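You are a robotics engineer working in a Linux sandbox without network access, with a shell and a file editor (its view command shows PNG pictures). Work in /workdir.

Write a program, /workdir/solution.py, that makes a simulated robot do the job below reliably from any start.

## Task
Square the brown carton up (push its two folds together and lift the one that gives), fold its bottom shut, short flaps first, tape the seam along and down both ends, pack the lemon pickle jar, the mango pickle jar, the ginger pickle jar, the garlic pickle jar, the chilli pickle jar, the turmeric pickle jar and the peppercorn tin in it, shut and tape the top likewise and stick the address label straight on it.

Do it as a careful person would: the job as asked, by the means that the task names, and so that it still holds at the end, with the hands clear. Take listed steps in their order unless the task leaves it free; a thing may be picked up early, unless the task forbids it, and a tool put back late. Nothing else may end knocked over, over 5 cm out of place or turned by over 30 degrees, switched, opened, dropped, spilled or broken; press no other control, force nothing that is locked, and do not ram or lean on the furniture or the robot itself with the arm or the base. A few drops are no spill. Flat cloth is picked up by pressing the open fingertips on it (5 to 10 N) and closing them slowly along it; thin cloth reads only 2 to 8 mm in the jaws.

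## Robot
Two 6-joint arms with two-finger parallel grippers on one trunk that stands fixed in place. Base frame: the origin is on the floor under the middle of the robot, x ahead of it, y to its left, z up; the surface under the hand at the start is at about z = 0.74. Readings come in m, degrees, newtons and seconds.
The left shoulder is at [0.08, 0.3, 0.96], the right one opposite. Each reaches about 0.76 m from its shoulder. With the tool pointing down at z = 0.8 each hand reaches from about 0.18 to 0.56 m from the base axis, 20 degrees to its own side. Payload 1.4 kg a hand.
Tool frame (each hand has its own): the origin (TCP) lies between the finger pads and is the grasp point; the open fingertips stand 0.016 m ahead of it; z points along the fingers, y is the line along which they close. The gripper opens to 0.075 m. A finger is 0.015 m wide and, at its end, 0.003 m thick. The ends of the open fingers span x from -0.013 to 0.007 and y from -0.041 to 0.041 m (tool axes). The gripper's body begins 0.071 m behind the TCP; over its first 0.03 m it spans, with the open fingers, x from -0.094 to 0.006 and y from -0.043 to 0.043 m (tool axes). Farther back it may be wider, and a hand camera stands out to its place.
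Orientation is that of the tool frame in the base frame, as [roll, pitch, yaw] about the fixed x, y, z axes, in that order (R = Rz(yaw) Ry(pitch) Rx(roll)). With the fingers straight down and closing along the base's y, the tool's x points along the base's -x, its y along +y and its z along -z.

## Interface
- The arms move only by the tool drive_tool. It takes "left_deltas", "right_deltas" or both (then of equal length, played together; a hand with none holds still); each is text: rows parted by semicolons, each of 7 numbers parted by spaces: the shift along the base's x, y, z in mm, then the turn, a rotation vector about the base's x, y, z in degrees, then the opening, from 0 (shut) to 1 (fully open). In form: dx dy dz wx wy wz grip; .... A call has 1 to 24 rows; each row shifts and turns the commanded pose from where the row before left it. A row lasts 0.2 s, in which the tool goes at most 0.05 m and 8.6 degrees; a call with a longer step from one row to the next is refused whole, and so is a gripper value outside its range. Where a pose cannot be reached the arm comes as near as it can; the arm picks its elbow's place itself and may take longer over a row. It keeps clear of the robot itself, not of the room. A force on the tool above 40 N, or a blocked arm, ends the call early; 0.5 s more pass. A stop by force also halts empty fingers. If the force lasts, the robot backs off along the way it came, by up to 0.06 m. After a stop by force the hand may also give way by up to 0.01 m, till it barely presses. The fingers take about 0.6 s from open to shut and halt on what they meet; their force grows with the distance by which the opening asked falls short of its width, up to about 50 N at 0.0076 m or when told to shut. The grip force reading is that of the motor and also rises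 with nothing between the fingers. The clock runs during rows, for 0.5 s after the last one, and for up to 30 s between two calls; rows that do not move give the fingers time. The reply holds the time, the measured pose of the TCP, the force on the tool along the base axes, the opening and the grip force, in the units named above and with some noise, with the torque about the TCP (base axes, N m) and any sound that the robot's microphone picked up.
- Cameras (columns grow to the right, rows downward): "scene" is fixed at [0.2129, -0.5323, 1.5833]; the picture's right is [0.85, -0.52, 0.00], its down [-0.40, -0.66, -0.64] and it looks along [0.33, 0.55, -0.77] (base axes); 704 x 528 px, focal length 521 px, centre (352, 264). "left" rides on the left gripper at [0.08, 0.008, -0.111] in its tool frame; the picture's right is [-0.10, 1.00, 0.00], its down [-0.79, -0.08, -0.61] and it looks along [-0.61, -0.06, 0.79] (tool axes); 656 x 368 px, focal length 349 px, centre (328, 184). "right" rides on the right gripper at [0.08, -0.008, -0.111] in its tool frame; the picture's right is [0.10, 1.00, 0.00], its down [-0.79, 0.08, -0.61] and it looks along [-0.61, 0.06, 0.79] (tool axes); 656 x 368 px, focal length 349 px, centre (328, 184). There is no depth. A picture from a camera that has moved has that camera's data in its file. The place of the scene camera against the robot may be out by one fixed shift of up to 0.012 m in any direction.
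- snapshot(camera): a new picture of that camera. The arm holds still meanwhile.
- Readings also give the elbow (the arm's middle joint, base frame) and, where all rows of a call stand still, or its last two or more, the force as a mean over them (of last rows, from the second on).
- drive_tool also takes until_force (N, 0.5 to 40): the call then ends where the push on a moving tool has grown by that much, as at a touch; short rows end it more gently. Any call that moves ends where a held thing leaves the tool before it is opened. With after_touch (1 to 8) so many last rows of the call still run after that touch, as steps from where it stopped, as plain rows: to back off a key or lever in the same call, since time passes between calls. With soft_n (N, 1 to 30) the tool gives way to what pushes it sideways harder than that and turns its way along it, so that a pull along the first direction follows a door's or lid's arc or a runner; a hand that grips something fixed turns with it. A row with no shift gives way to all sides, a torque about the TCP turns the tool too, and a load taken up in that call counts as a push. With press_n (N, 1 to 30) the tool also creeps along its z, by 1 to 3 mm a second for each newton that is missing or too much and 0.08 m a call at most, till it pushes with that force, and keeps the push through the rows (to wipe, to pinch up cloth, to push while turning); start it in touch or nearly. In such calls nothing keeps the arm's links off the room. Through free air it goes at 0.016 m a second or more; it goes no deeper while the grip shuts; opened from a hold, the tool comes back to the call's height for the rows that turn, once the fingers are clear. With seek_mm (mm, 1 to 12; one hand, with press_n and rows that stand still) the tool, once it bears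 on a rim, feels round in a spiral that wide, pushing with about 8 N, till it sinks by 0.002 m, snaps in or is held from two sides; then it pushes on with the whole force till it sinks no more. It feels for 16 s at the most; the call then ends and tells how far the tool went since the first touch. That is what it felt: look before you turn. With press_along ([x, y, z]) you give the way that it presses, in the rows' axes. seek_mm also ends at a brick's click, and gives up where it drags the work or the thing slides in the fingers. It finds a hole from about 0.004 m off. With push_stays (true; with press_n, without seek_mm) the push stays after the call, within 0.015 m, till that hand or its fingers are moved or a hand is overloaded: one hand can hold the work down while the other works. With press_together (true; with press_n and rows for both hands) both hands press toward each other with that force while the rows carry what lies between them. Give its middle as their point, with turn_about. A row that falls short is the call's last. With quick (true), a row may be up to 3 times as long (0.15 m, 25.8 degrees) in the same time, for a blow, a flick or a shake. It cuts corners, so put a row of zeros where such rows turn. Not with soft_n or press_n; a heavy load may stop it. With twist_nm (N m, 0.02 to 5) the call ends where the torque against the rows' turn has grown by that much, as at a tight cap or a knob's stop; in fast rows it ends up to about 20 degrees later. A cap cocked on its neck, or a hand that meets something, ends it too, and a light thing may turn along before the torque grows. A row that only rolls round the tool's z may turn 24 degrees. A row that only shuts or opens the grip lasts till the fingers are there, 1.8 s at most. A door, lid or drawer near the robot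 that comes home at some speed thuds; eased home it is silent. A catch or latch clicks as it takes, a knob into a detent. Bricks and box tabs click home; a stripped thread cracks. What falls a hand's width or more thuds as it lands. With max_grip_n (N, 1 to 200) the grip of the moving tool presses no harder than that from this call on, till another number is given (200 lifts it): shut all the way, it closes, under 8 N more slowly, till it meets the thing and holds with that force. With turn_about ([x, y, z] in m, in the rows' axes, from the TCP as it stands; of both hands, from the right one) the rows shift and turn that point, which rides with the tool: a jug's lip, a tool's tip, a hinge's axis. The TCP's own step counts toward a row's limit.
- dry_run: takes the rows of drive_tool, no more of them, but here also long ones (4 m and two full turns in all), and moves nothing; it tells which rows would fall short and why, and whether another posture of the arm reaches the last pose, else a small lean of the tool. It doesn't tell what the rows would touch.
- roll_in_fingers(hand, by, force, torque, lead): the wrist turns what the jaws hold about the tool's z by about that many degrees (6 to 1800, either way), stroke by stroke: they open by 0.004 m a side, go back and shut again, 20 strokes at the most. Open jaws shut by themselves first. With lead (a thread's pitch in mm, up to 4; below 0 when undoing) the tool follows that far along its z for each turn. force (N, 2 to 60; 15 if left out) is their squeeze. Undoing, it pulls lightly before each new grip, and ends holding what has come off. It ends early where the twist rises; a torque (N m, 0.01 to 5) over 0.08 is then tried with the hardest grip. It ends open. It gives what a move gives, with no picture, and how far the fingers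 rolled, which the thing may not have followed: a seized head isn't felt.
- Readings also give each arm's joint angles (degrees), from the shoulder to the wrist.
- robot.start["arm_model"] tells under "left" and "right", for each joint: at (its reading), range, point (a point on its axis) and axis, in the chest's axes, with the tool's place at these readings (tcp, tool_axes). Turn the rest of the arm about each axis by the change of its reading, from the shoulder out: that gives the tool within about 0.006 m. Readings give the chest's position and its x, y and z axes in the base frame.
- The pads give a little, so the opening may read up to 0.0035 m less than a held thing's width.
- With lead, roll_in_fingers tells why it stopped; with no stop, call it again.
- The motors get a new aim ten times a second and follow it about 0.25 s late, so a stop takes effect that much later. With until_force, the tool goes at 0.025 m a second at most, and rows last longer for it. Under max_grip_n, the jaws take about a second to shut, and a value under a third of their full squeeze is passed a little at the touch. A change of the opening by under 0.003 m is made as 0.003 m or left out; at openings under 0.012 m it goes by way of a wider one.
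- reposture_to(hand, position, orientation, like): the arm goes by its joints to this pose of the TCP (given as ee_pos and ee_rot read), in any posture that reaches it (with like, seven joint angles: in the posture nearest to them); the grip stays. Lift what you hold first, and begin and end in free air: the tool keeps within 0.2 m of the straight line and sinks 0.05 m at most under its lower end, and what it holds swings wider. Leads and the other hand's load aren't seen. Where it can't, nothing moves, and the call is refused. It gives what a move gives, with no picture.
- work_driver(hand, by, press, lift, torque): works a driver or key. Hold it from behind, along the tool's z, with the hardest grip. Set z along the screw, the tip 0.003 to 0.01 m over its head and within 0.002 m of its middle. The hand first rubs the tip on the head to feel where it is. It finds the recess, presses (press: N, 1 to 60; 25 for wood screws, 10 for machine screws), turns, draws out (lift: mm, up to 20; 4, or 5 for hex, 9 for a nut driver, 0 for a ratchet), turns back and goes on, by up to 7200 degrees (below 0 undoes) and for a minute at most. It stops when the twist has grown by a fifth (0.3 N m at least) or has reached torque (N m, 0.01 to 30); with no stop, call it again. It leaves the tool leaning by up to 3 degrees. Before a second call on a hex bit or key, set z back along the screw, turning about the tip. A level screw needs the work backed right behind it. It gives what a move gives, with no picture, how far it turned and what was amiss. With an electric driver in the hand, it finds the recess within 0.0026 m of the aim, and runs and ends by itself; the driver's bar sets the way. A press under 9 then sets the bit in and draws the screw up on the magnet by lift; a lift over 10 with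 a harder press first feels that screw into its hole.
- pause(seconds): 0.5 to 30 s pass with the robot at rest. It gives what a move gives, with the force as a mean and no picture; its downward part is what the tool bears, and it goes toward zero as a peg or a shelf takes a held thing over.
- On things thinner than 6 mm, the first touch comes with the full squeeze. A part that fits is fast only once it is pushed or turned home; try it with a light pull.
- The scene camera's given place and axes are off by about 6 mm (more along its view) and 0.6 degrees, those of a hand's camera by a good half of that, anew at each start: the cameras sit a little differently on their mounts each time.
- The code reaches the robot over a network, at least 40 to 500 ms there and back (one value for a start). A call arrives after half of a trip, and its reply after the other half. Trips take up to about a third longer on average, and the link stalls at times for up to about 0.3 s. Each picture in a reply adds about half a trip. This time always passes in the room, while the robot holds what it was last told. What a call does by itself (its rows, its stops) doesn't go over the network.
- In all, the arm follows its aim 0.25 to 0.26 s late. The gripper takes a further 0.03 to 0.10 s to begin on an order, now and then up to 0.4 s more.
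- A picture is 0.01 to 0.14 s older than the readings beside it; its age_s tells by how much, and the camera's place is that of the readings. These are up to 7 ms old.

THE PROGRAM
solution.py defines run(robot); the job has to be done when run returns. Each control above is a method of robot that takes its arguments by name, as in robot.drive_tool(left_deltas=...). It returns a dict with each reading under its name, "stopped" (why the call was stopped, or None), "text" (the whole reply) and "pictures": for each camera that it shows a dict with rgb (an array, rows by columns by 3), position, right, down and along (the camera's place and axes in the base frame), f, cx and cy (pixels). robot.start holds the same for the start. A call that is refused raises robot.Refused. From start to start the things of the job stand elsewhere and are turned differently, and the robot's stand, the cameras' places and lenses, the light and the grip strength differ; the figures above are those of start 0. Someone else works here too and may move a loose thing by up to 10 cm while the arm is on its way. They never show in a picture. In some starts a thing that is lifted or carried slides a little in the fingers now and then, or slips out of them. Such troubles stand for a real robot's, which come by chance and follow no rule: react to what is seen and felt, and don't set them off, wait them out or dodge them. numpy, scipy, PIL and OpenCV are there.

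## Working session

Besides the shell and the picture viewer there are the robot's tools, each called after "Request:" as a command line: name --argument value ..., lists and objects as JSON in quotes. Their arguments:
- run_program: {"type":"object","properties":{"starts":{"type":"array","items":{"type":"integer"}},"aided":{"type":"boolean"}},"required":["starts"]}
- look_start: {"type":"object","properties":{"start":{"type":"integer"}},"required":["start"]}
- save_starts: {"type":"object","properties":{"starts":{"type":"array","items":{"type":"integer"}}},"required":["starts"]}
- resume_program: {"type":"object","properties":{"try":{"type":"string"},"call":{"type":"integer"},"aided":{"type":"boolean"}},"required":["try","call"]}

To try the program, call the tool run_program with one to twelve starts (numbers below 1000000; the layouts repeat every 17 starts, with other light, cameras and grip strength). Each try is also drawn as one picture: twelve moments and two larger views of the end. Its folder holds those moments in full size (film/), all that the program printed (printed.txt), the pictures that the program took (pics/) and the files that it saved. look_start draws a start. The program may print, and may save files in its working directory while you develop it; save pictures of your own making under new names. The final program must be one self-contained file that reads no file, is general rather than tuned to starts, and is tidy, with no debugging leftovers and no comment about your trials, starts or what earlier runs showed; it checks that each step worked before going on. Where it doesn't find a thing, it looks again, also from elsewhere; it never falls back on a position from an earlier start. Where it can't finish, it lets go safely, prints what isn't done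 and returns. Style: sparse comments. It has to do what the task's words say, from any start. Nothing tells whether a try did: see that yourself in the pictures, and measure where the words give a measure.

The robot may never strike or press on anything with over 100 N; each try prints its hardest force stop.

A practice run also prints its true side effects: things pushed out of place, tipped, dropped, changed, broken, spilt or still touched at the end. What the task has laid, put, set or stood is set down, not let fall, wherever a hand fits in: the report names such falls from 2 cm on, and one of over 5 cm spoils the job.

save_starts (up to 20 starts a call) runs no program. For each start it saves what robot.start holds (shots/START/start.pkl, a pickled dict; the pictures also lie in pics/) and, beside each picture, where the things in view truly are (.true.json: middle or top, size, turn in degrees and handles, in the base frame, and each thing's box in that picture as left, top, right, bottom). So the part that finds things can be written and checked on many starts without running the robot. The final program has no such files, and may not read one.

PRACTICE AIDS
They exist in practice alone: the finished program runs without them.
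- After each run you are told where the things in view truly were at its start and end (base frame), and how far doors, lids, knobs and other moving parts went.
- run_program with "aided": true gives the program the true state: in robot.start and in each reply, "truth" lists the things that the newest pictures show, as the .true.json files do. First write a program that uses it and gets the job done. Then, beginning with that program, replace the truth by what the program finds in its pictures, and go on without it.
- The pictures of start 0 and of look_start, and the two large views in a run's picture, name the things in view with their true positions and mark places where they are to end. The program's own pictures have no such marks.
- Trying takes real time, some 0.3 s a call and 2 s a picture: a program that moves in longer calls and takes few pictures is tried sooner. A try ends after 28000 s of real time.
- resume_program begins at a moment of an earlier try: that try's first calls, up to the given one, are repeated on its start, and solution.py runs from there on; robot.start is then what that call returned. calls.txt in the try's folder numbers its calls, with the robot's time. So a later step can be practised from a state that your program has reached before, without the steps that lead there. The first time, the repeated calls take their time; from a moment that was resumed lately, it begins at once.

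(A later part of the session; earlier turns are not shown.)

```bash
cd /workdir; cat dev/kin.py dev/motion.py
```

```text
import math
import numpy as np
import cv2
from scipy.spatial.transform import Rotation, Slerp
from scipy.optimize import least_squares

L, R = 'left', 'right'
SIDE = {L: 1.0, R: -1.0}
OTHER = {L: R, R: L}
X, Y, Z = np.eye(3)
TABLE = 0.74


def vec(*a):
    return np.array(a, float)


def unit(v):
    v = np.asarray(v, float)
    return v / np.linalg.norm(v)


def rot(axis, deg):
    return Rotation.from_rotvec(unit(axis) * math.radians(deg)).as_matrix()


def rexp(v):
    return Rotation.from_rotvec(v).as_matrix()


def rlog(m):
    return Rotation.from_matrix(m).as_rotvec()


def angle_between(a, b):
    return math.degrees(np.linalg.norm(rlog(a @ b.T)))


def wrap(deg, period=360.0):
    return (deg + period / 2) % period - period / 2


def heading(deg):
    return vec(math.cos(math.radians(deg)), math.sin(math.radians(deg)), 0)


def bearing(v):
    return math.degrees(math.atan2(v[1], v[0]))


def tool_axes(z, x):
    """Tool orientation with the fingers along z and the camera side toward x."""
    z = unit(z)
    x = unit(np.asarray(x, float) - z * np.dot(x, z))
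    return np.column_stack([x, np.cross(z, x), z])


def down(yaw=0.0, lean=0.0):
    """Fingers down, the hand's back toward `yaw`, the fingertips leaning `lean` degrees that way."""
    return rot(Z, yaw) @ rot(Y, -lean) @ tool_axes(-Z, -X)


class Pose:
    def __init__(self, p=(0, 0, 0), r=None):
        self.p = np.array(p, float)
        self.r = np.eye(3) if r is None else np.array(r, float)

    def __matmul__(self, o):
        if isinstance(o, Pose):
            return Pose(self.p + self.r @ o.p, self.r @ o.r)
        return np.asarray(o, float) @ self.r.T + self.p

    def inv(self):
        return Pose(-self.r.T @ self.p, self.r.T)

    def shifted(self, v):
        return Pose(self.p + v, self.r)

    def turned(self, m, about=None):
        c = self.p if about is None else np.asarray(about, float)
        return Pose(c + m @ (self.p - c), m @ self.r)

    def toward(self, o, t):
        return Pose(self.p + t * (o.p - self.p), rexp(t * rlog(o.r @ self.r.T)) @ self.r)

    def __repr__(self):
        return 'Pose(%s, z%s x%s)' % (np.round(self.p, 4), np.round(self.r[:, 2], 3), np.round(self.r[:, 0], 3))


# Joints: base yaw (to the left), shoulder, elbow, wrist pitch, wrist yaw (to the left), roll.
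UPPER, FORE, FORE_TILT, WRIST = 0.264, math.hypot(0.245, 0.06), math.degrees(math.atan2(0.06, 0.245)), 0.074
WRIST_TO_TCP = vec(0.044, 0, 0.1663)
Q_LOW = vec(-148, -88, 2, -88, -88, -118)
Q_HIGH = vec(148, 118, 175, 88, 88, 118)


def joints_from_reading(hand, a):
    s = -SIDE[hand]
    return vec(s * a[0], a[1], a[3], a[4], -s * (a[5] - 90), s * a[6])


def reading_from_joints(hand, q):
    s = -SIDE[hand]
    return [s * q[0], q[1], 0.0, q[2], q[3], 90 - s * q[4], s * q[5]]


def _turn(i, deg):
    c, s = math.cos(math.radians(deg)), math.sin(math.radians(deg))
    if i == 0:
        return np.array([[1, 0, 0], [0, c, -s], [0, s, c]])
    if i == 1:
        return np.array([[c, 0, s], [0, 1, 0], [-s, 0, c]])
    return np.array([[c, -s, 0], [s, c, 0], [0, 0, 1]])


def chain(hand, q):
    """The tool's pose, and a point on and the direction of each joint's axis."""
    base = vec(0.06, 0.3 * SIDE[hand], 0.96)
    r1 = _turn(2, q[0])
    shoulder = base + 0.02 * r1[:, 0]
    r2 = r1 @ _turn(1, q[1])
    elbow = shoulder + UPPER * r2[:, 2]
    r3 = r2 @ _turn(1, q[2] - 90)
    pitch = elbow + r3 @ vec(0.245, 0, 0.06)
    r4 = r3 @ _turn(1, q[3])
    wrist = pitch + WRIST * r4[:, 0]
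    r5 = r4 @ _turn(2, q[4])
    r6 = r5 @ _turn(0, q[5]) @ np.array([[0, 0, 1], [0, 1, 0], [-1, 0, 0]])
    points = np.array([base, shoulder, elbow, pitch, wrist, wrist])
    axes = np.array([Z, r1[:, 1], r1[:, 1], r1[:, 1], r4[:, 2], r5[:, 0]])
    return Pose(wrist + r6 @ WRIST_TO_TCP, r6), points, axes


def fk(hand, q):
    return chain(hand, q)[0]


def ik(hand, pose):
    """Joint angles for a pose and the margin to the nearest joint limit in degrees (negative: out of reach)."""
    w = pose.p - pose.r @ WRIST_TO_TCP - vec(0.06, 0.3 * SIDE[hand], 0.96)
    q1 = bearing(w)
    m = _turn(2, -q1) @ pose.r
    zx, zy, zz = m[:, 2]
    q5 = math.degrees(math.asin(max(-1.0, min(1.0, zy))))
    dip = math.degrees(math.atan2(-zz, zx))
    a = math.hypot(w[0], w[1]) - 0.02 - WRIST * math.cos(math.radians(dip))
    b = w[2] + WRIST * math.sin(math.radians(dip))
    d = math.hypot(a, b)
    c = (d * d - UPPER ** 2 - FORE ** 2) / (2 * UPPER * FORE)
    bend = math.acos(max(-1.0, min(1.0, c)))
    q2 = math.degrees(math.atan2(a, b) - math.atan2(FORE * math.sin(bend), UPPER + FORE * math.cos(bend)))
    q3 = math.degrees(bend) + FORE_TILT
    q4 = wrap(dip + 90 - q2 - q3)
    rest = (_turn(1, dip) @ _turn(2, q5)).T @ m
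    q6 = math.degrees(math.atan2(rest[2, 1], rest[1, 1]))
    q = vec(q1, q2, q3, q4, q5, q6)
    margin = min((q - Q_LOW).min(), (Q_HIGH - q).min(), (UPPER + FORE - 0.004 - d) * 500)
    return q, margin


def jacobian(hand, q, point=None):
    pose, points, axes = chain(hand, q)
    p = pose.p if point is None else point
    return np.vstack([np.cross(axes, p - points).T, axes.T])


def tip_pose(point, r, ahead=0.016):
    """The tool's pose that puts the fingertips at a point."""
    return Pose(np.asarray(point, float) - r @ vec(-0.003, 0, ahead), r)


STIFFNESS = vec(80, 80, 80, 20, 10, 10)


def loaded(hand, pose, force, point=None):
    """The command that makes the soft arm push with a force while it stands at the pose."""
    q = ik(hand, pose)[0]
    torque = jacobian(hand, q, point)[:3].T @ np.asarray(force, float)
    return fk(hand, q + np.degrees(torque / STIFFNESS))


def camera_mount(hand):
    s = SIDE[hand]
    axes = np.column_stack([(-0.097 * s, 0.995, 0), (-0.788, -0.077 * s, -0.611), (-0.608, -0.06 * s, 0.792)])
    return Pose((0.0803, 0.008 * s, -0.110), Rotation.from_matrix(axes).as_matrix())


def viewing(hand, eye, target, below):
    """The tool's pose that puts its camera at `eye`, looking at `target`, the picture's down toward `below`."""
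    along = unit(np.asarray(target, float) - eye)
    d = unit(np.asarray(below, float) - along * np.dot(below, along))
    return Pose(eye, np.column_stack([np.cross(d, along), d, along])) @ camera_mount(hand).inv()


def palm(hand, yaw, roll, dip=25.0, ahead=15.0):
    """Fingers pointing inward at an end wall of a box that faces `yaw`, rolled about the box's long axis."""
    s = SIDE[hand]
    z = rot(Z, s * ahead) @ vec(0, -s * math.cos(math.radians(dip)), -math.sin(math.radians(dip)))
    return rot(Z, yaw) @ rot(z, -s * roll) @ tool_axes(z, np.cross(z, Y) * -np.sign(np.cross(z, Y)[0]))


def eased(hand, pose, margin=8.0, about=(-0.003, 0, 0.016)):
    """The pose, turned about a point of the tool as little as keeps the joints off their limits."""
    if ik(hand, pose)[1] >= margin:
        return pose
    pivot = pose @ vec(*about)

    def misfit(v):
        q, least = ik(hand, pose.turned(rexp(v), pivot))
        return np.r_[np.degrees(v), 8 * np.maximum(margin - np.r_[q - Q_LOW, Q_HIGH - q, least], 0)]

    return pose.turned(rexp(least_squares(misfit, np.zeros(3), diff_step=None, x_scale=0.1, max_nfev=40).x), pivot)
from kin import *
import re


class Trouble(Exception):
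    pass


class Camera:
    def __init__(self, shot, pose=None):
        self.rgb = shot['rgb']
        self.f, self.cx, self.cy = shot['f'], shot['cx'], shot['cy']
        axes = np.column_stack([shot['right'], shot['down'], shot['along']])
        self.pose = pose or Pose(shot['position'], Rotation.from_matrix(axes).as_matrix())

    def project(self, pts):
        c = (np.asarray(pts, float) - self.pose.p) @ self.pose.r
        z = np.maximum(c[..., 2], 1e-4)
        return np.stack([self.cx + self.f * c[..., 0] / z, self.cy + self.f * c[..., 1] / z], -1) - 0.5

    def rays(self, uv):
        uv = np.asarray(uv, float) + 0.5
        d = np.stack([(uv[..., 0] - self.cx) / self.f, (uv[..., 1] - self.cy) / self.f, np.ones(uv.shape[:-1])], -1)
        return d @ self.pose.r.T

    def on_plane(self, uv, z):
        d = self.rays(uv)
        return self.pose.p + d * ((z - self.pose.p[2]) / d[..., 2])[..., None]


class Rig:
    """Both arms: readings, the commanded poses and motion along paths."""

    def __init__(self, robot):
        self.robot = robot
        self.pose, self.q, self.force, self.moment, self.width, self.squeeze = {}, {}, {}, {}, {}, {}
        self.read(robot.start)
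        self.aim = dict(self.pose)
        self.grip = {h: min(1.0, self.width[h] / 0.0745) for h in (L, R)}

    def read(self, reply):
        self.reply = reply
        if 'clock' not in reply:
            return
        self.clock = reply['clock']
        for h in (L, R):
            self.pose[h] = Pose(reply[h + '_ee_pos'], Rotation.from_euler('xyz', reply[h + '_ee_rot'], degrees=True).as_matrix())
            self.q[h] = joints_from_reading(h, reply[h + '_joint angles'])
            self.force[h] = np.array(reply.get(h + '_mean force', reply[h + '_wrist_force']), float)
            self.moment[h] = np.array(reply[h + '_moment'], float)
            self.width[h] = reply[h + '_width']
            self.squeeze[h] = reply[h + '_gripper_force']

    def call(self, name, **args):
        reply = getattr(self.robot, name)(**args)
        self.read(reply)
        return reply

    def look(self, camera):
        return Camera(self.call('snapshot', camera=camera)['pictures'][camera])

    def play(self, paths, **options):
        """Plays lists of (pose, grip), one entry a row; returns why it stopped, or None."""
        n = max(len(p) for p in paths.values())
        paths = {h: list(p) + [p[-1]] * (n - len(p)) for h, p in paths.items()}
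        for h, path in paths.items():
            for pose, _ in path:
                q, margin = ik(h, pose)
                if margin < -4:
                    raise Trouble('the %s hand cannot reach %s %s' % (h, pose, np.round(q)))
        for i in range(0, n, 24):
            args, part = {}, {h: [(self.aim[h], self.grip[h])] + path[i:i + 24] for h, path in paths.items()}
            for h, path in part.items():
                rows = []
                for (at, _), (pose, grip) in zip(path, path[1:]):
                    step = np.r_[(pose.p - at.p) * 1000, np.degrees(rlog(pose.r @ at.r.T))]
                    rows.append(' '.join('%.3f' % v for v in step) + ' %.4f' % grip)
                args[h + '_deltas'] = ';'.join(rows)
            reply = self.call('drive_tool', **args, **options)
            row = re.search(r'row (\d+)', reply['stopped'] or '')
            for h, path in part.items():
                self.aim[h], self.grip[h] = path[-1]
                if row:
                    k = min(int(row.group(1)), len(path) - 1)
                    a, b = path[k - 1][0], path[k][0]
                    d = b.p - a.p
                    t = (self.pose[h].p - a.p) @ d / (d @ d) if d @ d > 1e-8 else 1.0
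                    self.aim[h] = Pose(a.p + t * d, a.toward(b, min(1.0, max(0.0, t))).r)
                    self.grip[h] = path[k][1]
                if np.linalg.norm(self.aim[h].p - self.pose[h].p) > 0.012 and reply['stopped']:
                    self.aim[h] = self.pose[h]
            if reply['stopped']:
                return reply['stopped']
            for key, text in reply.items():
                if 'hand out of reach' in key:
                    short = re.findall(r'short by ([\d.]+) m and ([\d.]+) deg', str(text))
                    if any(float(m) > 0.012 or float(deg) > 10 for m, deg in short):
                        raise Trouble(key)
        return None

    def place(self, hand, pose):
        """Goes to a pose given outright, which also brings the commanded pose back in step."""
        self.call('reposture_to', hand=hand, position=[float(v) for v in pose.p],
                  orientation=[float(v) for v in Rotation.from_matrix(pose.r).as_euler('xyz', degrees=True)],
                  like=[float(v) for v in reading_from_joints(hand, ik(hand, pose)[0])])
        self.aim[hand] = pose

    def go(self, targets, speed=0.2, turn=38.0, grip=None, rest=0, **options):
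        """Straight moves through each hand's list of poses, in step with one another."""
        targets = {h: [eased(h, p, 4) for p in ([t] if isinstance(t, Pose) else t)] for h, t in targets.items()}
        legs = max(len(t) for t in targets.values())
        paths = {h: [] for h in targets}
        grips = {h: (grip or {}).get(h, self.grip[h]) for h in targets}
        at = {h: self.aim[h] for h in targets}
        for k in range(legs):
            to = {h: t[min(k, len(t) - 1)] for h, t in targets.items()}
            n = max(1, max(math.ceil(max(np.linalg.norm(to[h].p - at[h].p) / speed, angle_between(to[h].r, at[h].r) / turn) / 0.2 - 1e-6) for h in to))
            for h in to:
                paths[h] += [(at[h].toward(to[h], (i + 1) / n), grips[h]) for i in range(n)]
            at = to
        for h in paths:
            paths[h] += [paths[h][-1]] * rest
        return self.play(paths, **options)

    def swing(self, targets, grip=None, speed=0.22, **options):
        """Moves through each hand's list of poses with the joints turning evenly."""
        paths = {}
        for h, poses in targets.items():
            g = (grip or {}).get(h, self.grip[h])
            q, paths[h] = ik(h, self.aim[h])[0], []
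            for pose in [poses] if isinstance(poses, Pose) else poses:
                to = ik(h, eased(h, pose, 4))[0]
                fine = [fk(h, q + (to - q) * t) for t in np.linspace(0, 1, 25)]
                worst = max(max(np.linalg.norm(a.p - b.p) / speed, angle_between(a.r, b.r) / 41.0) for a, b in zip(fine, fine[1:]))
                n = max(1, math.ceil(worst * 24 / 0.2), math.ceil(np.abs(to - q).max() / 12))
                paths[h] += [(fk(h, q + (to - q) * (i + 1) / n), g) for i in range(n)]
                q = to
        return self.play(paths, **options)

    def jaws(self, grips, **options):
        return self.play({h: [(self.aim[h], g)] for h, g in grips.items()}, **options)
```

```bash
cd /workdir; cat dev/shape.py dev/gun.py dev/box.py dev/plan.py dev/jars.py
```

```text
from kin import *
import functools
import heapq

TRUNK = (Pose((0.045, 0, 0.86)), vec(0.115, 0.48, 0.03))
TOP = (Pose((0.5, 0, TABLE - 0.5)), vec(0.34, 1.0, 0.5))
NO_BALLS = np.zeros((0, 4))


@functools.lru_cache(None)
def tool_balls(opening):
    """Balls (x, y, z, radius) that cover the gripper and its camera, in the tool's frame."""
    balls = []
    for side in (-1, 1):
        for back, reach, rib in ((0.002, 0.008, 0.003), (0.015, 0.014, 0.005), (0.03, 0.023, 0.008), (0.045, 0.035, 0.012),
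                                 (0.06, 0.052, 0.016), (0.078, 0.08, 0.02)):
            r = rib / 2 + 0.001
            balls += [(x, side * (opening + rib) / 2, 0.016 - back, r) for x in np.linspace(0.007 - r, r - reach, 2 + int(reach / 0.02))]
    balls += [(x, y, -0.086, 0.016) for x in (-0.009, -0.044, -0.079) for y in (-0.03, 0, 0.03)]
    balls += [(-0.044, 0, z, 0.036) for z in (-0.11, -0.14, -0.166)]
    return np.array(balls + [(0.02, 0, -0.11, 0.008), (0.045, 0, -0.11, 0.008), (0.08, 0, -0.111, 0.02)])


def moved(pose, balls):
    return np.column_stack([pose @ balls[:, :3], balls[:, 3]])


def hand_balls(pose, opening):
    return moved(pose, tool_balls(round(opening, 3)))


def link_balls(points, axes):
    _, shoulder, elbow, pitch, wrist, _ = points
    knee = elbow + 0.06 * np.cross(rot(axes[2], FORE_TILT) @ unit(pitch - elbow), axes[2])
    balls = [(*(shoulder + (elbow - shoulder) * t), 0.045) for t in (0.3, 0.55, 0.8, 1.0)]
    balls += [(*(knee + (pitch - knee) * t), 0.04) for t in (0.15, 0.45, 0.75)]
    return np.array(balls + [(*pitch, 0.045), (*(pitch + wrist) / 2, 0.045), (*wrist, 0.045), (*(wrist + 0.06 * axes[4]), 0.04)])


def arm_balls(hand, pose):
    return link_balls(*chain(hand, ik(hand, pose)[0])[1:])


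def all_balls(hand, pose, opening=0.0):
    return np.vstack([hand_balls(pose, opening), arm_balls(hand, pose)])


def gap(a, b):
    return (np.linalg.norm(a[:, None, :3] - b[None, :, :3], axis=2) - a[:, None, 3] - b[None, :, 3]).min()


def clearance(points, radii, blocks):
    """The least distance of balls from blocks, each a frame and its half sizes."""
    origins, axes, halves = (np.array(part) for part in zip(*((f.p, f.r, half) for f, half in blocks)))
    d = np.abs(np.einsum('...nbi,bij->...nbj', points[..., None, :] - origins, axes)) - halves
    return (np.linalg.norm(np.maximum(d, 0), axis=-1) + np.minimum(d.max(-1), 0) - radii[:, None]).min((-1, -2))


def route(hand, start, goal, blocks, other, opening, held=NO_BALLS, spare=0.025):
    """Poses to swing through from start to goal, clear of the blocks and the other arm; None if there is no way."""
    carried = np.vstack([tool_balls(round(opening, 3)), held])
    weight = vec(1, 1, 0.7, 0.4, 0.35, 0.25)

    def room(q):
        pose, points, axes = chain(hand, q)
        arm = link_balls(points, axes)
        balls = np.vstack([moved(pose, carried), arm[4:]])
        free = min(clearance(balls[:, :3], balls[:, 3], blocks + [TRUNK, TOP]), gap(np.vstack([balls, arm[:4]]), other) - 0.025)
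        return min(free, gap(balls[:len(carried)], arm[:3]))

    ends = [ik(hand, pose)[0] for pose in (start, goal)]
    near = [min(room(q), spare) - 0.002 for q in ends]

    def fits(q):
        return room(q) > min([spare] + [least + 0.0008 * np.linalg.norm((q - end) * weight) for least, end in zip(near, ends)])

    def clear(a, b):
        ts = np.linspace(0, 1, 3 + int(np.linalg.norm((b - a) * weight) / 2.2))[1:-1]
        return all(fits(a + (b - a) * t) for t in ts[np.argsort(np.arange(len(ts)) * 0.618 % 1)])

    if clear(*ends):
        return [goal]
    nodes, random = list(ends), np.random.default_rng(0)
    for pose, q in zip((start, goal), ends):
        away = [d * way for d in (0.04, 0.09, 0.15) for way in (Z, -pose.r[:, 2], unit(Z - pose.r[:, 2] + 1e-6))]
        nodes += [ik(hand, pose.shifted(v))[0] for v in away] + [q - vec(0, d, 0, 0, 0, 0) for d in (12, 24, 36)]
    known = {}
    for batch in range(4):
        for _ in range(40 * batch):
            t = random.choice([0, random.random(), 1])
            nodes.append(ends[0] + (ends[1] - ends[0]) * t + random.normal((0, -18, 0, 0, 0, 0), 15) * random.random() * 1.6)
        nodes = ends + [q for q in nodes[2:] if min((q - Q_LOW).min(), (Q_HIGH - q).min()) > 5 and fits(q)]
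        length = np.linalg.norm((np.array(nodes)[:, None] - np.array(nodes)) * weight, axis=2) + 6
        queue, done = [(0.0, 0.0, [0])], set()
        while queue:
            _, cost, path = heapq.heappop(queue)
            i = path[-1]
            if i in done:
                continue
            if i:
                key = (tuple(nodes[path[-2]]), tuple(nodes[i]))
                if key not in known:
                    known[key] = clear(nodes[path[-2]], nodes[i])
                if not known[key]:
                    continue
            if i == 1:
                return [fk(hand, nodes[k]) for k in path[1:-1]] + [goal]
            done.add(i)
            for k in np.r_[1, np.argsort(length[i])[1:14]]:
                if k not in done:
                    heapq.heappush(queue, (cost + length[i, k] + length[k, 1], cost + length[i, k], path + [k]))
    return None
from kin import *
ROLLER = vec(0.237, -0.046, 0)
ROLLER_R = 0.0125

def gun_axes(travel, tilt):
    t = heading(travel); b = math.radians(tilt)
    gx = -Z * math.cos(b) + t * math.sin(b); gy = -(t * math.cos(b) + Z * math.sin(b))
    return np.column_stack([gx, gy, np.cross(gx, gy)])

def gun_at(point, travel, tilt):
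    r = gun_axes(travel, tilt)
    return Pose(np.asarray(point) - r @ ROLLER, r)

def grasp(along, slant, reverse, side=1, deep=0.002):
    """The tool's pose in the gun's frame."""
    s = math.radians(slant)
    return Pose((along, 0, -side * deep), tool_axes(vec(math.sin(s), 0, -side * math.cos(s)), X if reverse else -X))

def gun_balls(g):
    b = [(x, 0, 0.15 * (x - 0.09), 0.022) for x in (-0.05, -0.015, 0.015, 0.05)]
    b += [(0.128 + 0.03 * math.cos(a), 0.025 + 0.03 * math.sin(a), 0, 0.032) for a in np.arange(6) * math.pi / 3]
    b += [(0.2, -0.015, 0, 0.03), (0.234, -0.033, 0.014, 0.016), (0.234, -0.033, -0.014, 0.016)]
    b = np.array(b)
    return np.column_stack([g @ b[:, :3], b[:, 3]])

HOLD = grasp(0.05, 20, 1, deep=0.003)


def gun_command(gun, force=(0, 0, 0)):
    """The right tool's command that carries the gun at this pose, its roller pushing with the force."""
    q = ik(R, gun @ HOLD)[0]
    torque = jacobian(R, q, gun @ vec(0.115, 0.015, 0))[:3].T @ vec(0, 0, 4.0) + jacobian(R, q, gun @ ROLLER)[:3].T @ np.asarray(force, float)
    return fk(R, q + np.degrees(torque / STIFFNESS))
from kin import *
HALF_L, HALF_W, WALL, FLAP = 0.11, 0.08, 0.096, 0.08


def hand_axes(toward, lean, spin=0.0):
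    return down(toward, lean) @ rot(Z, spin)


def tipped(tube, spot, n=9, bend=26.0, skew=48.0):
    """The left tool's poses that stand the lying tube (x along its axis) on its far end at the spot."""
    hinge = vec(-WALL / 2, 0.03, HALF_W - 0.002)
    flat = Pose(hinge + vec(-0.058, 0, 0), tool_axes(heading(-skew), heading(90 - skew)))
    bent = flat.turned(rot(Y, bend), hinge)
    y0, y1 = bearing(tube.r[:, 0]), bearing(spot.r[:, 0]) - 90
    out = []
    for t in np.linspace(0, 1, n + 1):
        a = math.radians(90 * t)
        p = tube.p + (spot.p - tube.p) * t
        p[2] = TABLE + (FLAP + WALL / 2) * math.sin(a) + HALF_W * math.cos(a) + (0.012 if t else 0)
        last = Pose(p, rot(Z, y0 + (y1 - y0) * t) @ rot(Y, 90 * t))
        out.append(last @ bent)
    last = last.shifted(-0.014 * Z)
    return tube @ flat.turned(rot(Y, bend)), out, [last @ bent, last @ flat]


def on_flap(box, out, angle, reach, along=0.0, off=0.003):
    """A point on a flap's outer face; `out` is its wall's normal in the box's frame, whose origin is the rim's middle."""
    out = np.asarray(out, float)
    a = math.radians(angle)
    hinge = out * (HALF_L - 0.002) - 0.004 * Z if out[0] else out * (HALF_W - 0.002)
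    return box @ (hinge + reach * (Z * math.cos(a) - out * math.sin(a)) + off * (out * math.cos(a) + Z * math.sin(a)) + along * np.abs(np.cross(Z, out)))
from kin import *
from shape import *
from box import *

ENDS, SIDES = (X, -X), (Y, -Y)


def flap_frame(box, out, angle):
    """A flap's frame: origin mid-hinge, x along the hinge, y toward its free edge, z out of its outer face."""
    out, a = np.asarray(out, float), math.radians(angle)
    hinge = out * (HALF_L - 0.002) - 0.004 * Z if out[0] else out * (HALF_W - 0.002)
    up, normal = Z * math.cos(a) - out * math.sin(a), out * math.cos(a) + Z * math.sin(a)
    return box @ Pose(hinge, np.column_stack([np.cross(up, normal), up, normal]))


def panels(box, angles):
    """Blocks (frame, half sizes) of the walls and of the upper flaps at the given angles: +x, -x, +y, -y."""
    depth = box.p[2] - TABLE
    blocks = []
    for out, angle in zip(ENDS + SIDES, angles):
        half = HALF_W if out[0] else HALF_L
        blocks.append((flap_frame(box, out, 0) @ Pose((0, -depth / 2, 0)), vec(half, depth / 2, 0.002)))
        blocks.append((flap_frame(box, out, angle) @ Pose((0, FLAP / 2, 0)), vec(half, FLAP / 2, 0.002)))
    return blocks


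def beyond(point, normal):
    """The half space on the far side of an upright plane, as a block."""
    n = unit(normal)
    return Pose(np.asarray(point, float) + n, np.column_stack([n, np.cross(Z, n), Z])), vec(1, 2, 2)


TURNS = np.array([hand_axes(toward, lean, spin) for lean in (0, 12, 24, 36, 48, 60, 72)
                  for toward in (np.arange(0, 360, 15 if lean > 20 else 30) if lean else [0]) for spin in range(0, 360, 15)])


def choose(hand, steps, opening=0.0, tip=(-0.003, 0, 0.016), turns=TURNS, bend=26.0, spare=0.028, report=None):
    """Tool poses that bring a point of the tool to each step's point with the hand clear of that step's blocks."""
    balls = hand_balls(Pose(), opening)
    back = np.maximum(0.016 - balls[:, 2], 0)
    balls, back = balls[back > spare], back[back > spare]
    room = np.clip(back * 0.3, 0.006, 0.022)
    offsets = np.einsum('kij,nj->kni', turns, balls[:, :3] - tip)
    alive, scores = np.arange(len(turns)), []
    for point, blocks in steps:
        score = np.full(len(turns), -9.0)
        free = np.minimum(clearance(point + offsets, balls[:, 3] + room, blocks + [TRUNK, TOP]), 0) / 0.015 + 1
        for k in np.flatnonzero(free > 0):
            score[k] = min(free[k], ik(hand, Pose(point - turns[k] @ tip, turns[k]))[1] / 22)
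        scores.append(score)
    keep = [np.flatnonzero(s > min(0.2, s.max() - 0.3)) for s in scores]
    cost, trail = (1 - scores[0][keep[0]]) ** 2, []
    for a, b, s in zip(keep, keep[1:], scores[1:]):
        turn = np.degrees(np.arccos(np.clip((turns[b].reshape(-1, 9) @ turns[a].reshape(-1, 9).T - 1) / 2, -1, 1)))
        total = cost + 0.03 * (turn / bend) ** 2 + 5.0 * (turn > bend)
        trail.append(total.argmin(1))
        cost = total.min(1) + (1 - s[b]) ** 2
    picks = [int(cost.argmin())]
    for t in trail[::-1]:
        picks.append(int(t[picks[-1]]))
    picks = [k[i] for k, i in zip(keep, picks[::-1])]
    if report is not None:
        report.append([round(float(s[k]), 2) for s, k in zip(scores, picks)])
    return [Pose(point - turns[k] @ tip, turns[k]) for (point, _), k in zip(steps, picks)]


def describe(box, pose):
    z = box.r.T @ pose.r[:, 2]
    x = box.r.T @ pose.r[:, 0]
    return '(to%4.0f ln%3.0f cam%4.0f)' % (bearing(z), math.degrees(math.acos(-z[2])), bearing(x))
from plan import *

SLOTS = [(-0.072, 0.041), (-0.072, -0.041), (-0.008, 0.041), (-0.008, -0.041), (0.072, 0.041), (0.072, -0.041), (0.032, 0.0)]
FLOOR = TABLE + 0.009


def jar_block(top):
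    return Pose(top * vec(1, 1, 0.5) + Z * TABLE / 2), vec(0.023, 0.023, (top[2] - TABLE) / 2)


def jar_gap(balls, tops):
    """The least distance of balls from standing jars, each given by the middle of its lid."""
    if not len(tops):
        return 1.0
    d = balls[:, None, :3] - np.asarray(tops)
    return (np.hypot(np.maximum(np.hypot(d[..., 0], d[..., 1]) - 0.025, 0), np.maximum(d[..., 2], 0)) - balls[:, 3:]).min()


def jar_grips(hand, top, others, blocks, leans):
    """Ways to hold a standing jar, the best first, as (score, pose)."""
    out = bearing(top - vec(0.06, 0.3 * SIDE[hand], 0))
    ways = []
    for lean in leans:
        for yaw in np.arange(-105, 106, 15) if lean == 0 else np.arange(-45, 46, 15):
            for tilt in (0, 8) if lean == 0 else (0,):
                r = rot(heading(out - 90), tilt) @ down(out + yaw, lean)
                pose = Pose(top - Z * (0.004 + 0.00022 * lean), r)
                poses = (pose, pose.shifted(0.035 * Z - 0.01 * r[:, 2]))
                reach = min(ik(hand, p)[1] for p in poses)
                if reach > 3:
                    balls = np.vstack([all_balls(hand, p, 0.072) for p in poses])
                    room = min(jar_gap(balls, others), clearance(balls[:, :3], balls[:, 3], blocks + [TOP]))
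                    ways.append((min(reach / 12, room / 0.014, 1) - 0.02 * tilt - 0.002 * lean - 0.0003 * abs(yaw), pose))
    return sorted(ways, key=lambda way: -way[0])


def slot_axes(box, slot):
    x, y = slot
    if y:
        return tool_axes(-Z, box.r[:, 1] * np.sign(y))
    return down(bearing(-box.r[:, 0]), -7)
```

```bash
cd /workdir; cat dev/job.py dev/devtools.py solution.py; cat tmp/p.sh
```

```text
from motion import *
from plan import *
from gun import *
from jars import *


class Job(Rig):
    blocks = {}
    held = {}

    def body(self, hand, pose=None):
        pose = pose or self.aim[hand]
        return np.vstack([all_balls(hand, pose, 0.075 * self.grip[hand]), moved(pose, self.held.get(hand, NO_BALLS))])

    def travel(self, targets, grip=None, speed=0.25):
        """Takes the hands to these poses by clear ways, together where they cannot meet."""
        paths, swept = {}, {h: self.body(h) for h in (L, R)}
        for h, goal in targets.items():
            opening = 0.075 * max(self.grip[h], (grip or {}).get(h, 0))
            args = (h, self.aim[h], eased(h, goal, 4), list(self.blocks.values()))
            path = route(*args, swept[OTHER[h]], opening, self.held.get(h, NO_BALLS))
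            if path is None and paths:
                self.swing(paths, grip, speed)
                paths, path = {}, route(*args, self.body(OTHER[h]), opening, self.held.get(h, NO_BALLS))
            if path is None:
                raise Trouble('there is no clear way for the %s hand' % h)
            paths[h] = path
            qs = [ik(h, p)[0] for p in [self.aim[h]] + path]
            swept[h] = np.vstack([self.body(h, fk(h, a + (b - a) * t))[-26:] for a, b in zip(qs, qs[1:]) for t in np.linspace(0, 1, 4)])
        return self.swing(paths, grip, speed)

    def tip(self, hand):
        return self.pose[hand] @ vec(-0.003, 0, 0.016)

    def fold(self, box, flaps, end, force, reach=0.066, step=16.0, report=None):
        """Each hand's fingertip turns its flap, never far ahead of where the flaps have got to."""
        def felt(h):
            p = flap_frame(box, flaps[h][0], 0).inv() @ self.tip(h)
            r = math.hypot(p[1], p[2])
            return math.degrees(math.atan2(-p[2], p[1]) + math.asin(min(1.0, 0.004 / r))), r

        now = {h: felt(h)[0] for h in flaps}
        push = {h: 0.0 for h in flaps}
        bias = {h: (self.aim[h].p - self.pose[h].p) * Z for h in flaps}
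        for _ in range(18):
            aim = min(end, min(now.values()) + step)
            targets, wanted = {}, {}
            for h, (out, along, axes) in flaps.items():
                turn = max(0.0, aim - now[h])
                wanted[h] = reach - min(0.015, 0.0005 * (now[h] - min(now.values())))
                point = flap_frame(box, out, now[h] + turn / 4) @ vec(along, wanted[h], 0.004 - wanted[h] * math.radians(0.75 * turn))
                need = max(0.0, force(now[h] + turn) + push[h])
                pose = eased(h, tip_pose(point, axes(now[h] + turn)), 14)
                targets[h] = loaded(h, pose, -need * flap_frame(box, out, now[h] + turn / 3).r[:, 2]).shifted(bias[h])
            self.go(targets, speed=0.1)
            for h, (out, along, axes) in flaps.items():
                now[h], r = felt(h)
                push[h] = float(np.clip(push[h] + 0.1 * (aim - now[h]), -4, 5))
                bias[h] = bias[h] + 0.7 * np.clip(wanted[h] - r, -0.01, 0.01) * flap_frame(box, out, now[h]).r[:, 1]
            if report:
                report(aim, now, push)
            if aim >= end and min(now.values()) > end - 7:
                return True
        return False

    def stand_on_end(self, box, goal):
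        """Two finger pads pinch the long walls at one upper corner and lift it till the carton stands on the other end."""
        axes = {L: (112, 60, 270), R: (-84, 60, 90)}
        pads = {L: vec(-0.003, 0.0375, 0.016), R: vec(-0.003, 0.0375, 0.016)}
        bias = {h: 0.008 * Z for h in axes}

        def hands(t, x, z, off=0.0, push=12.0):
            at, poses = box.toward(goal, t), {}
            for h, (toward, lean, spin) in axes.items():
                r = hand_axes(bearing(at.r[:, 0]) + toward, lean, spin)
                pads[h][1] = -0.0375 * np.sign(r[2, 1])
                point = at @ vec(x, -SIDE[h] * (HALF_W + off), z)
                pose = eased(h, Pose(point - r @ pads[h], r), 8, pads[h])
                poses[h] = loaded(h, pose, SIDE[h] * push * at.r[:, 1], point).shifted(bias[h])
            return poses

        self.travel(hands(0, 0.072, -0.034, 0.03, 0), grip={L: 1, R: 1})
        for h in axes:
            miss = box @ vec(0.072, 0, -0.034) - self.pose[h] @ pads[h]
            bias[h] = bias[h] + 0.7 * box.r @ (box.r.T @ miss * vec(1, 0, 1))
        self.go(hands(0, 0.072, -0.034, push=0), speed=0.08)
        self.go(hands(0, 0.072, -0.034), speed=0.08)
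        for step in ((0.2, 0.07, -0.005), (0.6, 0.04, 0.035), (1, 0, 0.072), (1, -0.015, 0.04), (1, -0.022, 0.005)):
            self.go(hands(*step), speed=0.08)
            self.note({h: self.pose[h] @ pads[h] for h in axes})
        self.go(hands(1, -0.022, 0.008, 0.03, 0), speed=0.08)
        spot = sum(self.pose[h] @ pads[h] for h in axes) / 2
        return Pose(spot * vec(1, 1, 0) + goal.r @ vec(-0.034, 0, TABLE + HALF_L), goal.r @ rot(Y, 90))

    def set_upright(self, base, goal):
        """The right hand takes the near long flap of the carton that stands on its end, and turns its opening up."""
        def hold(skew, along, deep=0.022):
            return tip_pose(vec(along, HALF_W - 0.002, WALL + FLAP - deep), tool_axes(rot(Y, -skew) @ -Z, -X))

        def carton(t, lift):
            r = rot(Z, bearing(base.r[:, 2]) * (1 - t) + 108 * t) @ rot(Y, 90 * (1 - t))
            middle = (base @ (Z * WALL / 2)) * (1 - t) + vec(0.45, -0.03, 0) * t
            return Pose((middle - r @ Z * WALL / 2) * vec(1, 1, 0) + Z * (TABLE + HALF_L * math.cos(t * math.pi / 2) + lift), r)

        grip = hold(35, -0.035)
        self.travel({R: (base @ grip).shifted(0.05 * base.r[:, 2] + 0.012 * Z)}, grip={R: 0.9})
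        self.go({R: (base @ grip).shifted(0.008 * Z)}, speed=0.08)
        self.jaws({R: 0})
        print('grip', self.width[R])
        self.go({R: [carton(t, 0.014) @ grip for t in np.linspace(0, 1, 7)] + [carton(1, 0.003) @ grip]}, speed=0.1, turn=25)
        self.jaws({R: 0.3})
        self.go({R: (carton(1, 0.006) @ hold(0, -0.02))})
        self.jaws({R: 0})
        self.go({R: Pose(goal.p * vec(1, 1, 0) + Z * (TABLE + 0.006), goal.r) @ hold(0, -0.02)}, speed=0.08, turn=25, rest=1)
        self.jaws({R: 0.5})
        self.go({R: self.aim[R].shifted(0.05 * Z)})

    def settle(self, hand, pose, tries=2, within=0.002, speed=0.1):
        """Goes to the pose and makes up for what the soft joints leave; returns the offset that this took."""
        bias = np.zeros(3)
        for k in range(tries + 1):
            self.go({hand: pose.shifted(bias)}, speed=speed)
            miss = pose.p - self.pose[hand].p
            if k == tries or np.linalg.norm(miss) < within:
                return bias
            bias = bias + 0.85 * miss

    def shift(self, box, goal):
        """The left hand takes the open carton by its near short flap and slides it to the goal."""
        hold = tip_pose(vec(HALF_L - 0.002, 0, FLAP - 0.04), tool_axes(-Z, Y))
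        self.travel({L: (box @ hold).shifted(0.06 * Z)}, grip={L: 0.6})
        self.go({L: (box @ hold).shifted(0.006 * Z)}, speed=0.1)
        self.jaws({L: 0}, max_grip_n=200)
        self.settle(L, (goal @ hold).shifted(self.pose[L].p * Z - (box @ hold).p * Z), speed=0.08)
        self.go({L: self.pose[L].shifted(0.005 * Z)}, grip={L: 0.5}, rest=1)
        self.go({L: self.aim[L].shifted(0.06 * Z)})

    def take(self, hand, pose):
        above = pose.shifted(0.035 * Z - 0.01 * pose.r[:, 2])
        self.travel({hand: above}, grip={hand: 1})
        bias = self.settle(hand, above, 1)
        self.go({hand: pose.shifted(bias)}, speed=0.08)
        self.jaws({hand: 0}, max_grip_n=30)
        return self.pose[hand]
import pickle, os, time, sys
import numpy as np
from kin import *
np.set_printoptions(precision=4, suppress=True, linewidth=170)

class Spy:
    """Development wrapper: numbers calls, logs replies."""
    def __init__(self, robot, n=0):
        self._r = robot; self.n = n; self.start = robot.start; self.Refused = robot.Refused; self.truth = {}
        self.log = open('log.pkl', 'ab'); self.hook = None
        self._t(robot.start)
    def _t(self, r):
        self.seen = {t['name']: t for t in r.get('truth', [])}
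        self.truth.update(self.seen)
    def __getattr__(self, name):
        def f(**a):
            try:
                r = getattr(self._r, name)(**a)
            except self.Refused as e:
                print('REFUSED', name, e); raise
            self.n += 1
            self._t(r)
            rr = {k: v for k, v in r.items() if k != 'pictures'}
            rr['cams'] = {c: {k: v for k, v in p.items() if k != 'rgb'} for c, p in r.get('pictures', {}).items()}
            pickle.dump((self.n, name, a, rr), self.log); self.log.flush()
            extra = {k: v for k, v in r.items() if not any(k.endswith(s) for s in ('_ee_pos','_ee_rot','_wrist_force','_moment','_width','_gripper_force','_joint angles','_elbow','mean force',"z of")) and k not in ('text','truth','pictures','clock','chest position','chest axes','taken','stopped')}
            extra = {k: v for k, v in extra.items() if not k.startswith('stop')}
            st = r.get('stopped')
            if st and 'as much as was asked' in st: st = None
            if st or extra: print('  [%d %s] %s %s' % (self.n, name, (st or '')[:150], str(extra)[:250] if extra else ''))
            return r
        return f

def show(rig, tag='', hands=(L, R)):
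    for h in hands:
        e = rig.pose[h].p - rig.aim[h].p
        print('#%d t%.0f %s %s p%s err%s %.1fdeg F%s M%s w%.4f g%.1f' % (rig.robot.n, rig.clock, tag, h[0], np.round(rig.pose[h].p, 4), np.round(e * 1000, 1), angle_between(rig.pose[h].r, rig.aim[h].r), np.round(rig.force[h],1), np.round(rig.moment[h],2), rig.width[h], rig.squeeze[h]))

def cart(spy):
    s = ''
    for n, t in spy.seen.items():
        if n == 'brown carton': s += ' C%s yaw%s tilt%s' % (t['centre'], t['yaw'], t['tilt'])
        elif 'now' in t: s += ' %s=%s' % (n.replace('brown carton ', '').replace(' flap', '').replace(' ','_'), t['now'])
    return s

def save(rig, tag, **more):
    d = {k: v for k, v in rig.__dict__.items() if k not in ('robot', 'reply')}
    pickle.dump((rig.robot.n, d, more), open('state_%s.pkl' % tag, 'wb'))
    print('SAVED', tag, 'at call', rig.robot.n, 't', rig.clock)

def load(cls, robot, run, tag):
    n, d, more = pickle.load(open('/workdir/runs/%s/state_%s.pkl' % (run, tag), 'rb'))
    rig = cls.__new__(cls); rig.__dict__.update(d); rig.robot = Spy(robot, n); rig.reply = robot.start
    return rig, more

def ang(g, tag, cam='scene'):
    g.look(cam); s = g.robot.seen
    w = [t['now'] if 'back' not in n else round(180 - t['now'], 1) for n, t in s.items() if 'wall' in n][:1]
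    c = s.get('brown carton', {})
    print(tag, 'walls', w, c.get('centre'), c.get('yaw'), c.get('tilt'), ' '.join('%s=%s' % (n.split()[2][0] + n.split()[3][0], t['now']) for n, t in sorted(s.items()) if 'flap' in n))

_PIV = {'front bottom': (0, -0.078, -0.048), 'back bottom': (0, 0.078, -0.048), 'left bottom': (0.108, 0, -0.044), 'right bottom': (-0.108, 0, -0.044),
        'front top': (0, -0.078, 0.048), 'back top': (0, 0.078, 0.048), 'left top': (0.108, 0, 0.044), 'right top': (-0.108, 0, 0.044)}

def true_box(spy):
    """Carton frame: x toward the left wall, y toward the back wall, z toward the top."""
    a, b = [], []
    for k, p in _PIV.items():
        t = spy.seen.get('brown carton %s flap' % k)
        if t: a.append(p); b.append(t['pivot'])
    a, b = np.array(a), np.array(b)
    if len(a) < 3: return None
    r = Rotation.align_vectors(b - b.mean(0), a - a.mean(0))[0].as_matrix()
    return Pose(b.mean(0) - r @ a.mean(0), r)

def true_rim(spy):
    """Frame at the middle of the upper rim, x along the seam to the left."""
    f = true_box(spy)
    u = f.r[:, 0] * np.sign(f.r[1, 0])
    return Pose(f.p + Z * 0.048, rot(Z, bearing(u)))

def bx(g, tag, cam='scene'):
    g.look(cam); s = g.robot.seen; f = true_box(g.robot)
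    w = [t['now'] if 'back' not in n else round(180 - t['now'], 1) for n, t in s.items() if 'wall' in n][:1]
    print('#%d' % g.robot.n, tag, 'walls', w, f and 'c%s u%.0f tilt%.0f' % (np.round(f.p, 3), bearing(f.r[:, 0]), math.degrees(math.acos(min(1, max(-1, f.r[2, 2]))))), ' '.join('%s=%.0f' % (n.split()[2][0] + n.split()[3][0], t['now']) for n, t in sorted(s.items()) if 'flap' in n), [n for n in s if 'tape' in n and 'gun' not in n] or '')

def rim_now(g, end='bottom'):
    """Rim frame from the true flap pivots (looks with the scene camera)."""
    g.look('scene'); s = g.robot.seen
    fl = {n.split()[2]: t for n, t in s.items() if 'flap' in n}
    long = next(t for k, t in fl.items() if k in ('front', 'back'))
    u = np.array(long['axis']); u = u * np.sign(u[1]); u[2] = 0; u = unit(u)
    if 'front' in fl and 'back' in fl: c = (np.array(fl['front']['pivot']) + fl['back']['pivot']) / 2
    elif 'left' in fl and 'right' in fl: c = (np.array(fl['left']['pivot']) + fl['right']['pivot']) / 2
    else: c = true_box(g.robot).p
    c[2] = true_box(g.robot).p[2] + 0.048
    return Pose(c, rot(Z, bearing(u)))

def gs(g, tag, box, cams=('scene',)):
    from gun import HOLD, ROLLER
    m = g.pose[R] @ HOLD.inv(); loc = box.r.T @ m.r
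    names = set()
    for c in cams:
        g.look(c); names |= {n for n in g.robot.seen if 'tape' in n and 'gun' not in n}
    s = g.robot.seen; f = true_box(g.robot)
    print('#%d' % g.robot.n, tag, 'roller', np.round(box.inv() @ (m @ ROLLER), 3), 'beta %.0f roll %.0f yaw %.0f' % (math.degrees(math.atan2(loc[0, 0], -loc[2, 0])), math.degrees(math.asin(loc[2, 2])), math.degrees(math.asin(loc[0, 2]))),
          'F', np.round(box.r.T @ g.force[R]), f and np.round(box.inv() @ f.p, 3), ' '.join('%s=%.0f' % (n.split()[2][0] + n.split()[3][0], t['now']) for n, t in sorted(s.items()) if 'flap' in n and ('front' in n or 'back' in n)), names or '')
import sys; sys.path.insert(0,'/workdir/dev')
from job import *
from devtools import *
def run(robot):
    g,m=load(Job,robot,'066_start6','upright'); g.held={}
    g.blocks={}; box=rim_now(g); g.blocks={'box':(box.shifted(-0.008*Z),vec(0.11,0.08,0.088))}
    g.travel({R:Pose((0.3,-0.4,0.98),down(0))})
    goal=Pose((0.375,0.05,box.p[2]),rot(Z,143)); g.shift(box,goal); box=rim_now(g); print(box.p,bearing(box.r[:,0]))
    jars={'lemon':vec(0.26,0.24,.81),'garlic':vec(0.402,0.403,.81),'chilli':vec(0.566,0.22,.81),'ginger':vec(0.609,0.344,.81),'turmeric':vec(0.604,0.131,.81),'peppercorn':vec(0.643,0.263,.792)}
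    def truth(name):
        for c in (L,'scene'):
            g.look(c)
            for n,t in g.robot.seen.items():
                if n.startswith(name): return vec(*t['centre']),t['tilt']
        return vec(0,0,0),-1
    for name,slot in zip(list(jars),SLOTS[:5]+SLOTS[6:]):
        top=jars.pop(name); bb=(box.shifted(-0.008*Z),vec(0.11,0.08,0.088))
        g.blocks={'box':bb,**{k:jar_block(v) for k,v in jars.items()},'it':jar_block(top)}
        ways=jar_grips(L,top,list(jars.values()),[bb],(0,))
        if not ways or ways[0][0]<0.3:
            s,pose=jar_grips(L,top,list(jars.values()),[bb],(20,35,50))[0]; at=g.take(L,pose); print(name,'lean',s,pose.r[2,2],g.width[L])
            new=vec(0.5,0.29,top[2]); d=new-top
            g.go({L:[g.aim[L].shifted(0.015*Z),g.aim[L].shifted(0.015*Z+d),g.aim[L].shifted(d)]},speed=0.1); g.jaws({L:1}); g.go({L:g.aim[L].shifted(0.04*Z-0.01*pose.r[:,2])})
            c,_=truth(name); print('  moved',c-new); top=c*vec(1,1,0)+top*Z; g.blocks['it']=jar_block(top)
            ways=jar_grips(L,top,list(jars.values()),[bb],(0,))
        s,pose=ways[0]; at=g.take(L,pose); del g.blocks['it']; c,_=truth(name)
        print(name,'score %.2f'%s,'w%.4f'%g.width[L],'jar-tcp',np.round(at.r.T@(c-at.p)*1000))
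        drop=at.p[2]-TABLE; g.held={L:np.array([[0,0,0.015,0.027],[0,0,drop-0.02,0.03]])}
        g.go({L:g.aim[L].shifted(0.09*Z-0.03*unit((top-vec(0.06,0.3,0))*vec(1,1,0)))})
        r=slot_axes(box,slot); P=lambda x,y,z:Pose(box@vec(x,y,0)*vec(1,1,0)+Z*(z+drop),r)
        g.travel({L:P(max(slot[0],0.01),0.5*slot[1],0.94)}); g.go({L:P(max(slot[0],-0.03),0.6*slot[1],0.86)})
        bias=g.settle(L,P(*slot,0.832)); c,tl=truth(name); print('  hover',np.round((box.inv()@c)[:2]*1000-vec(*slot)*1000),tl,'tcp',np.round(box.r.T@(g.pose[L].p-P(*slot,0.832).p)*1000))
        g.go({L:P(*slot,FLOOR).shifted(bias)},speed=0.06,rest=1); z=g.pose[L].p[2]-drop; c0,_=truth(name)
        g.jaws({L:(g.width[L]+0.012)/0.075}); g.held={}; g.go({L:[P(*slot,0.79).shifted(bias),P(max(slot[0],0.0),0.6*slot[1],0.88)]},speed=0.12)
        c,tl=truth(name); box=rim_now(g); print('  placed',np.round((box.inv()@c)[:2]*1000-vec(*slot)*1000),tl,'z cmd %.3f true %.3f->%.3f'%(z,c0[2],c[2]),'box',box.p[:2],'%.1f'%bearing(box.r[:,0]))
    g.look(L); g.shift(box,Pose((0.47,-0.06,box.p[2]),rot(Z,146))); bx(g,'shifted'); save(g,'packed')
#!/bin/bash
# head of printed.txt of the newest run (the run's reply shows its tail), then a montage
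run=$(ls -d /workdir/runs/* | tail -n 1); date +%H:%M; n=$1; shift
[ $n -gt 0 ] && cut -c1-170 $run/printed.txt | head -n $n
[ $# -gt 0 ] && /workdir/tmp/m.sh $(basename $run) "$@"
exit 0
```

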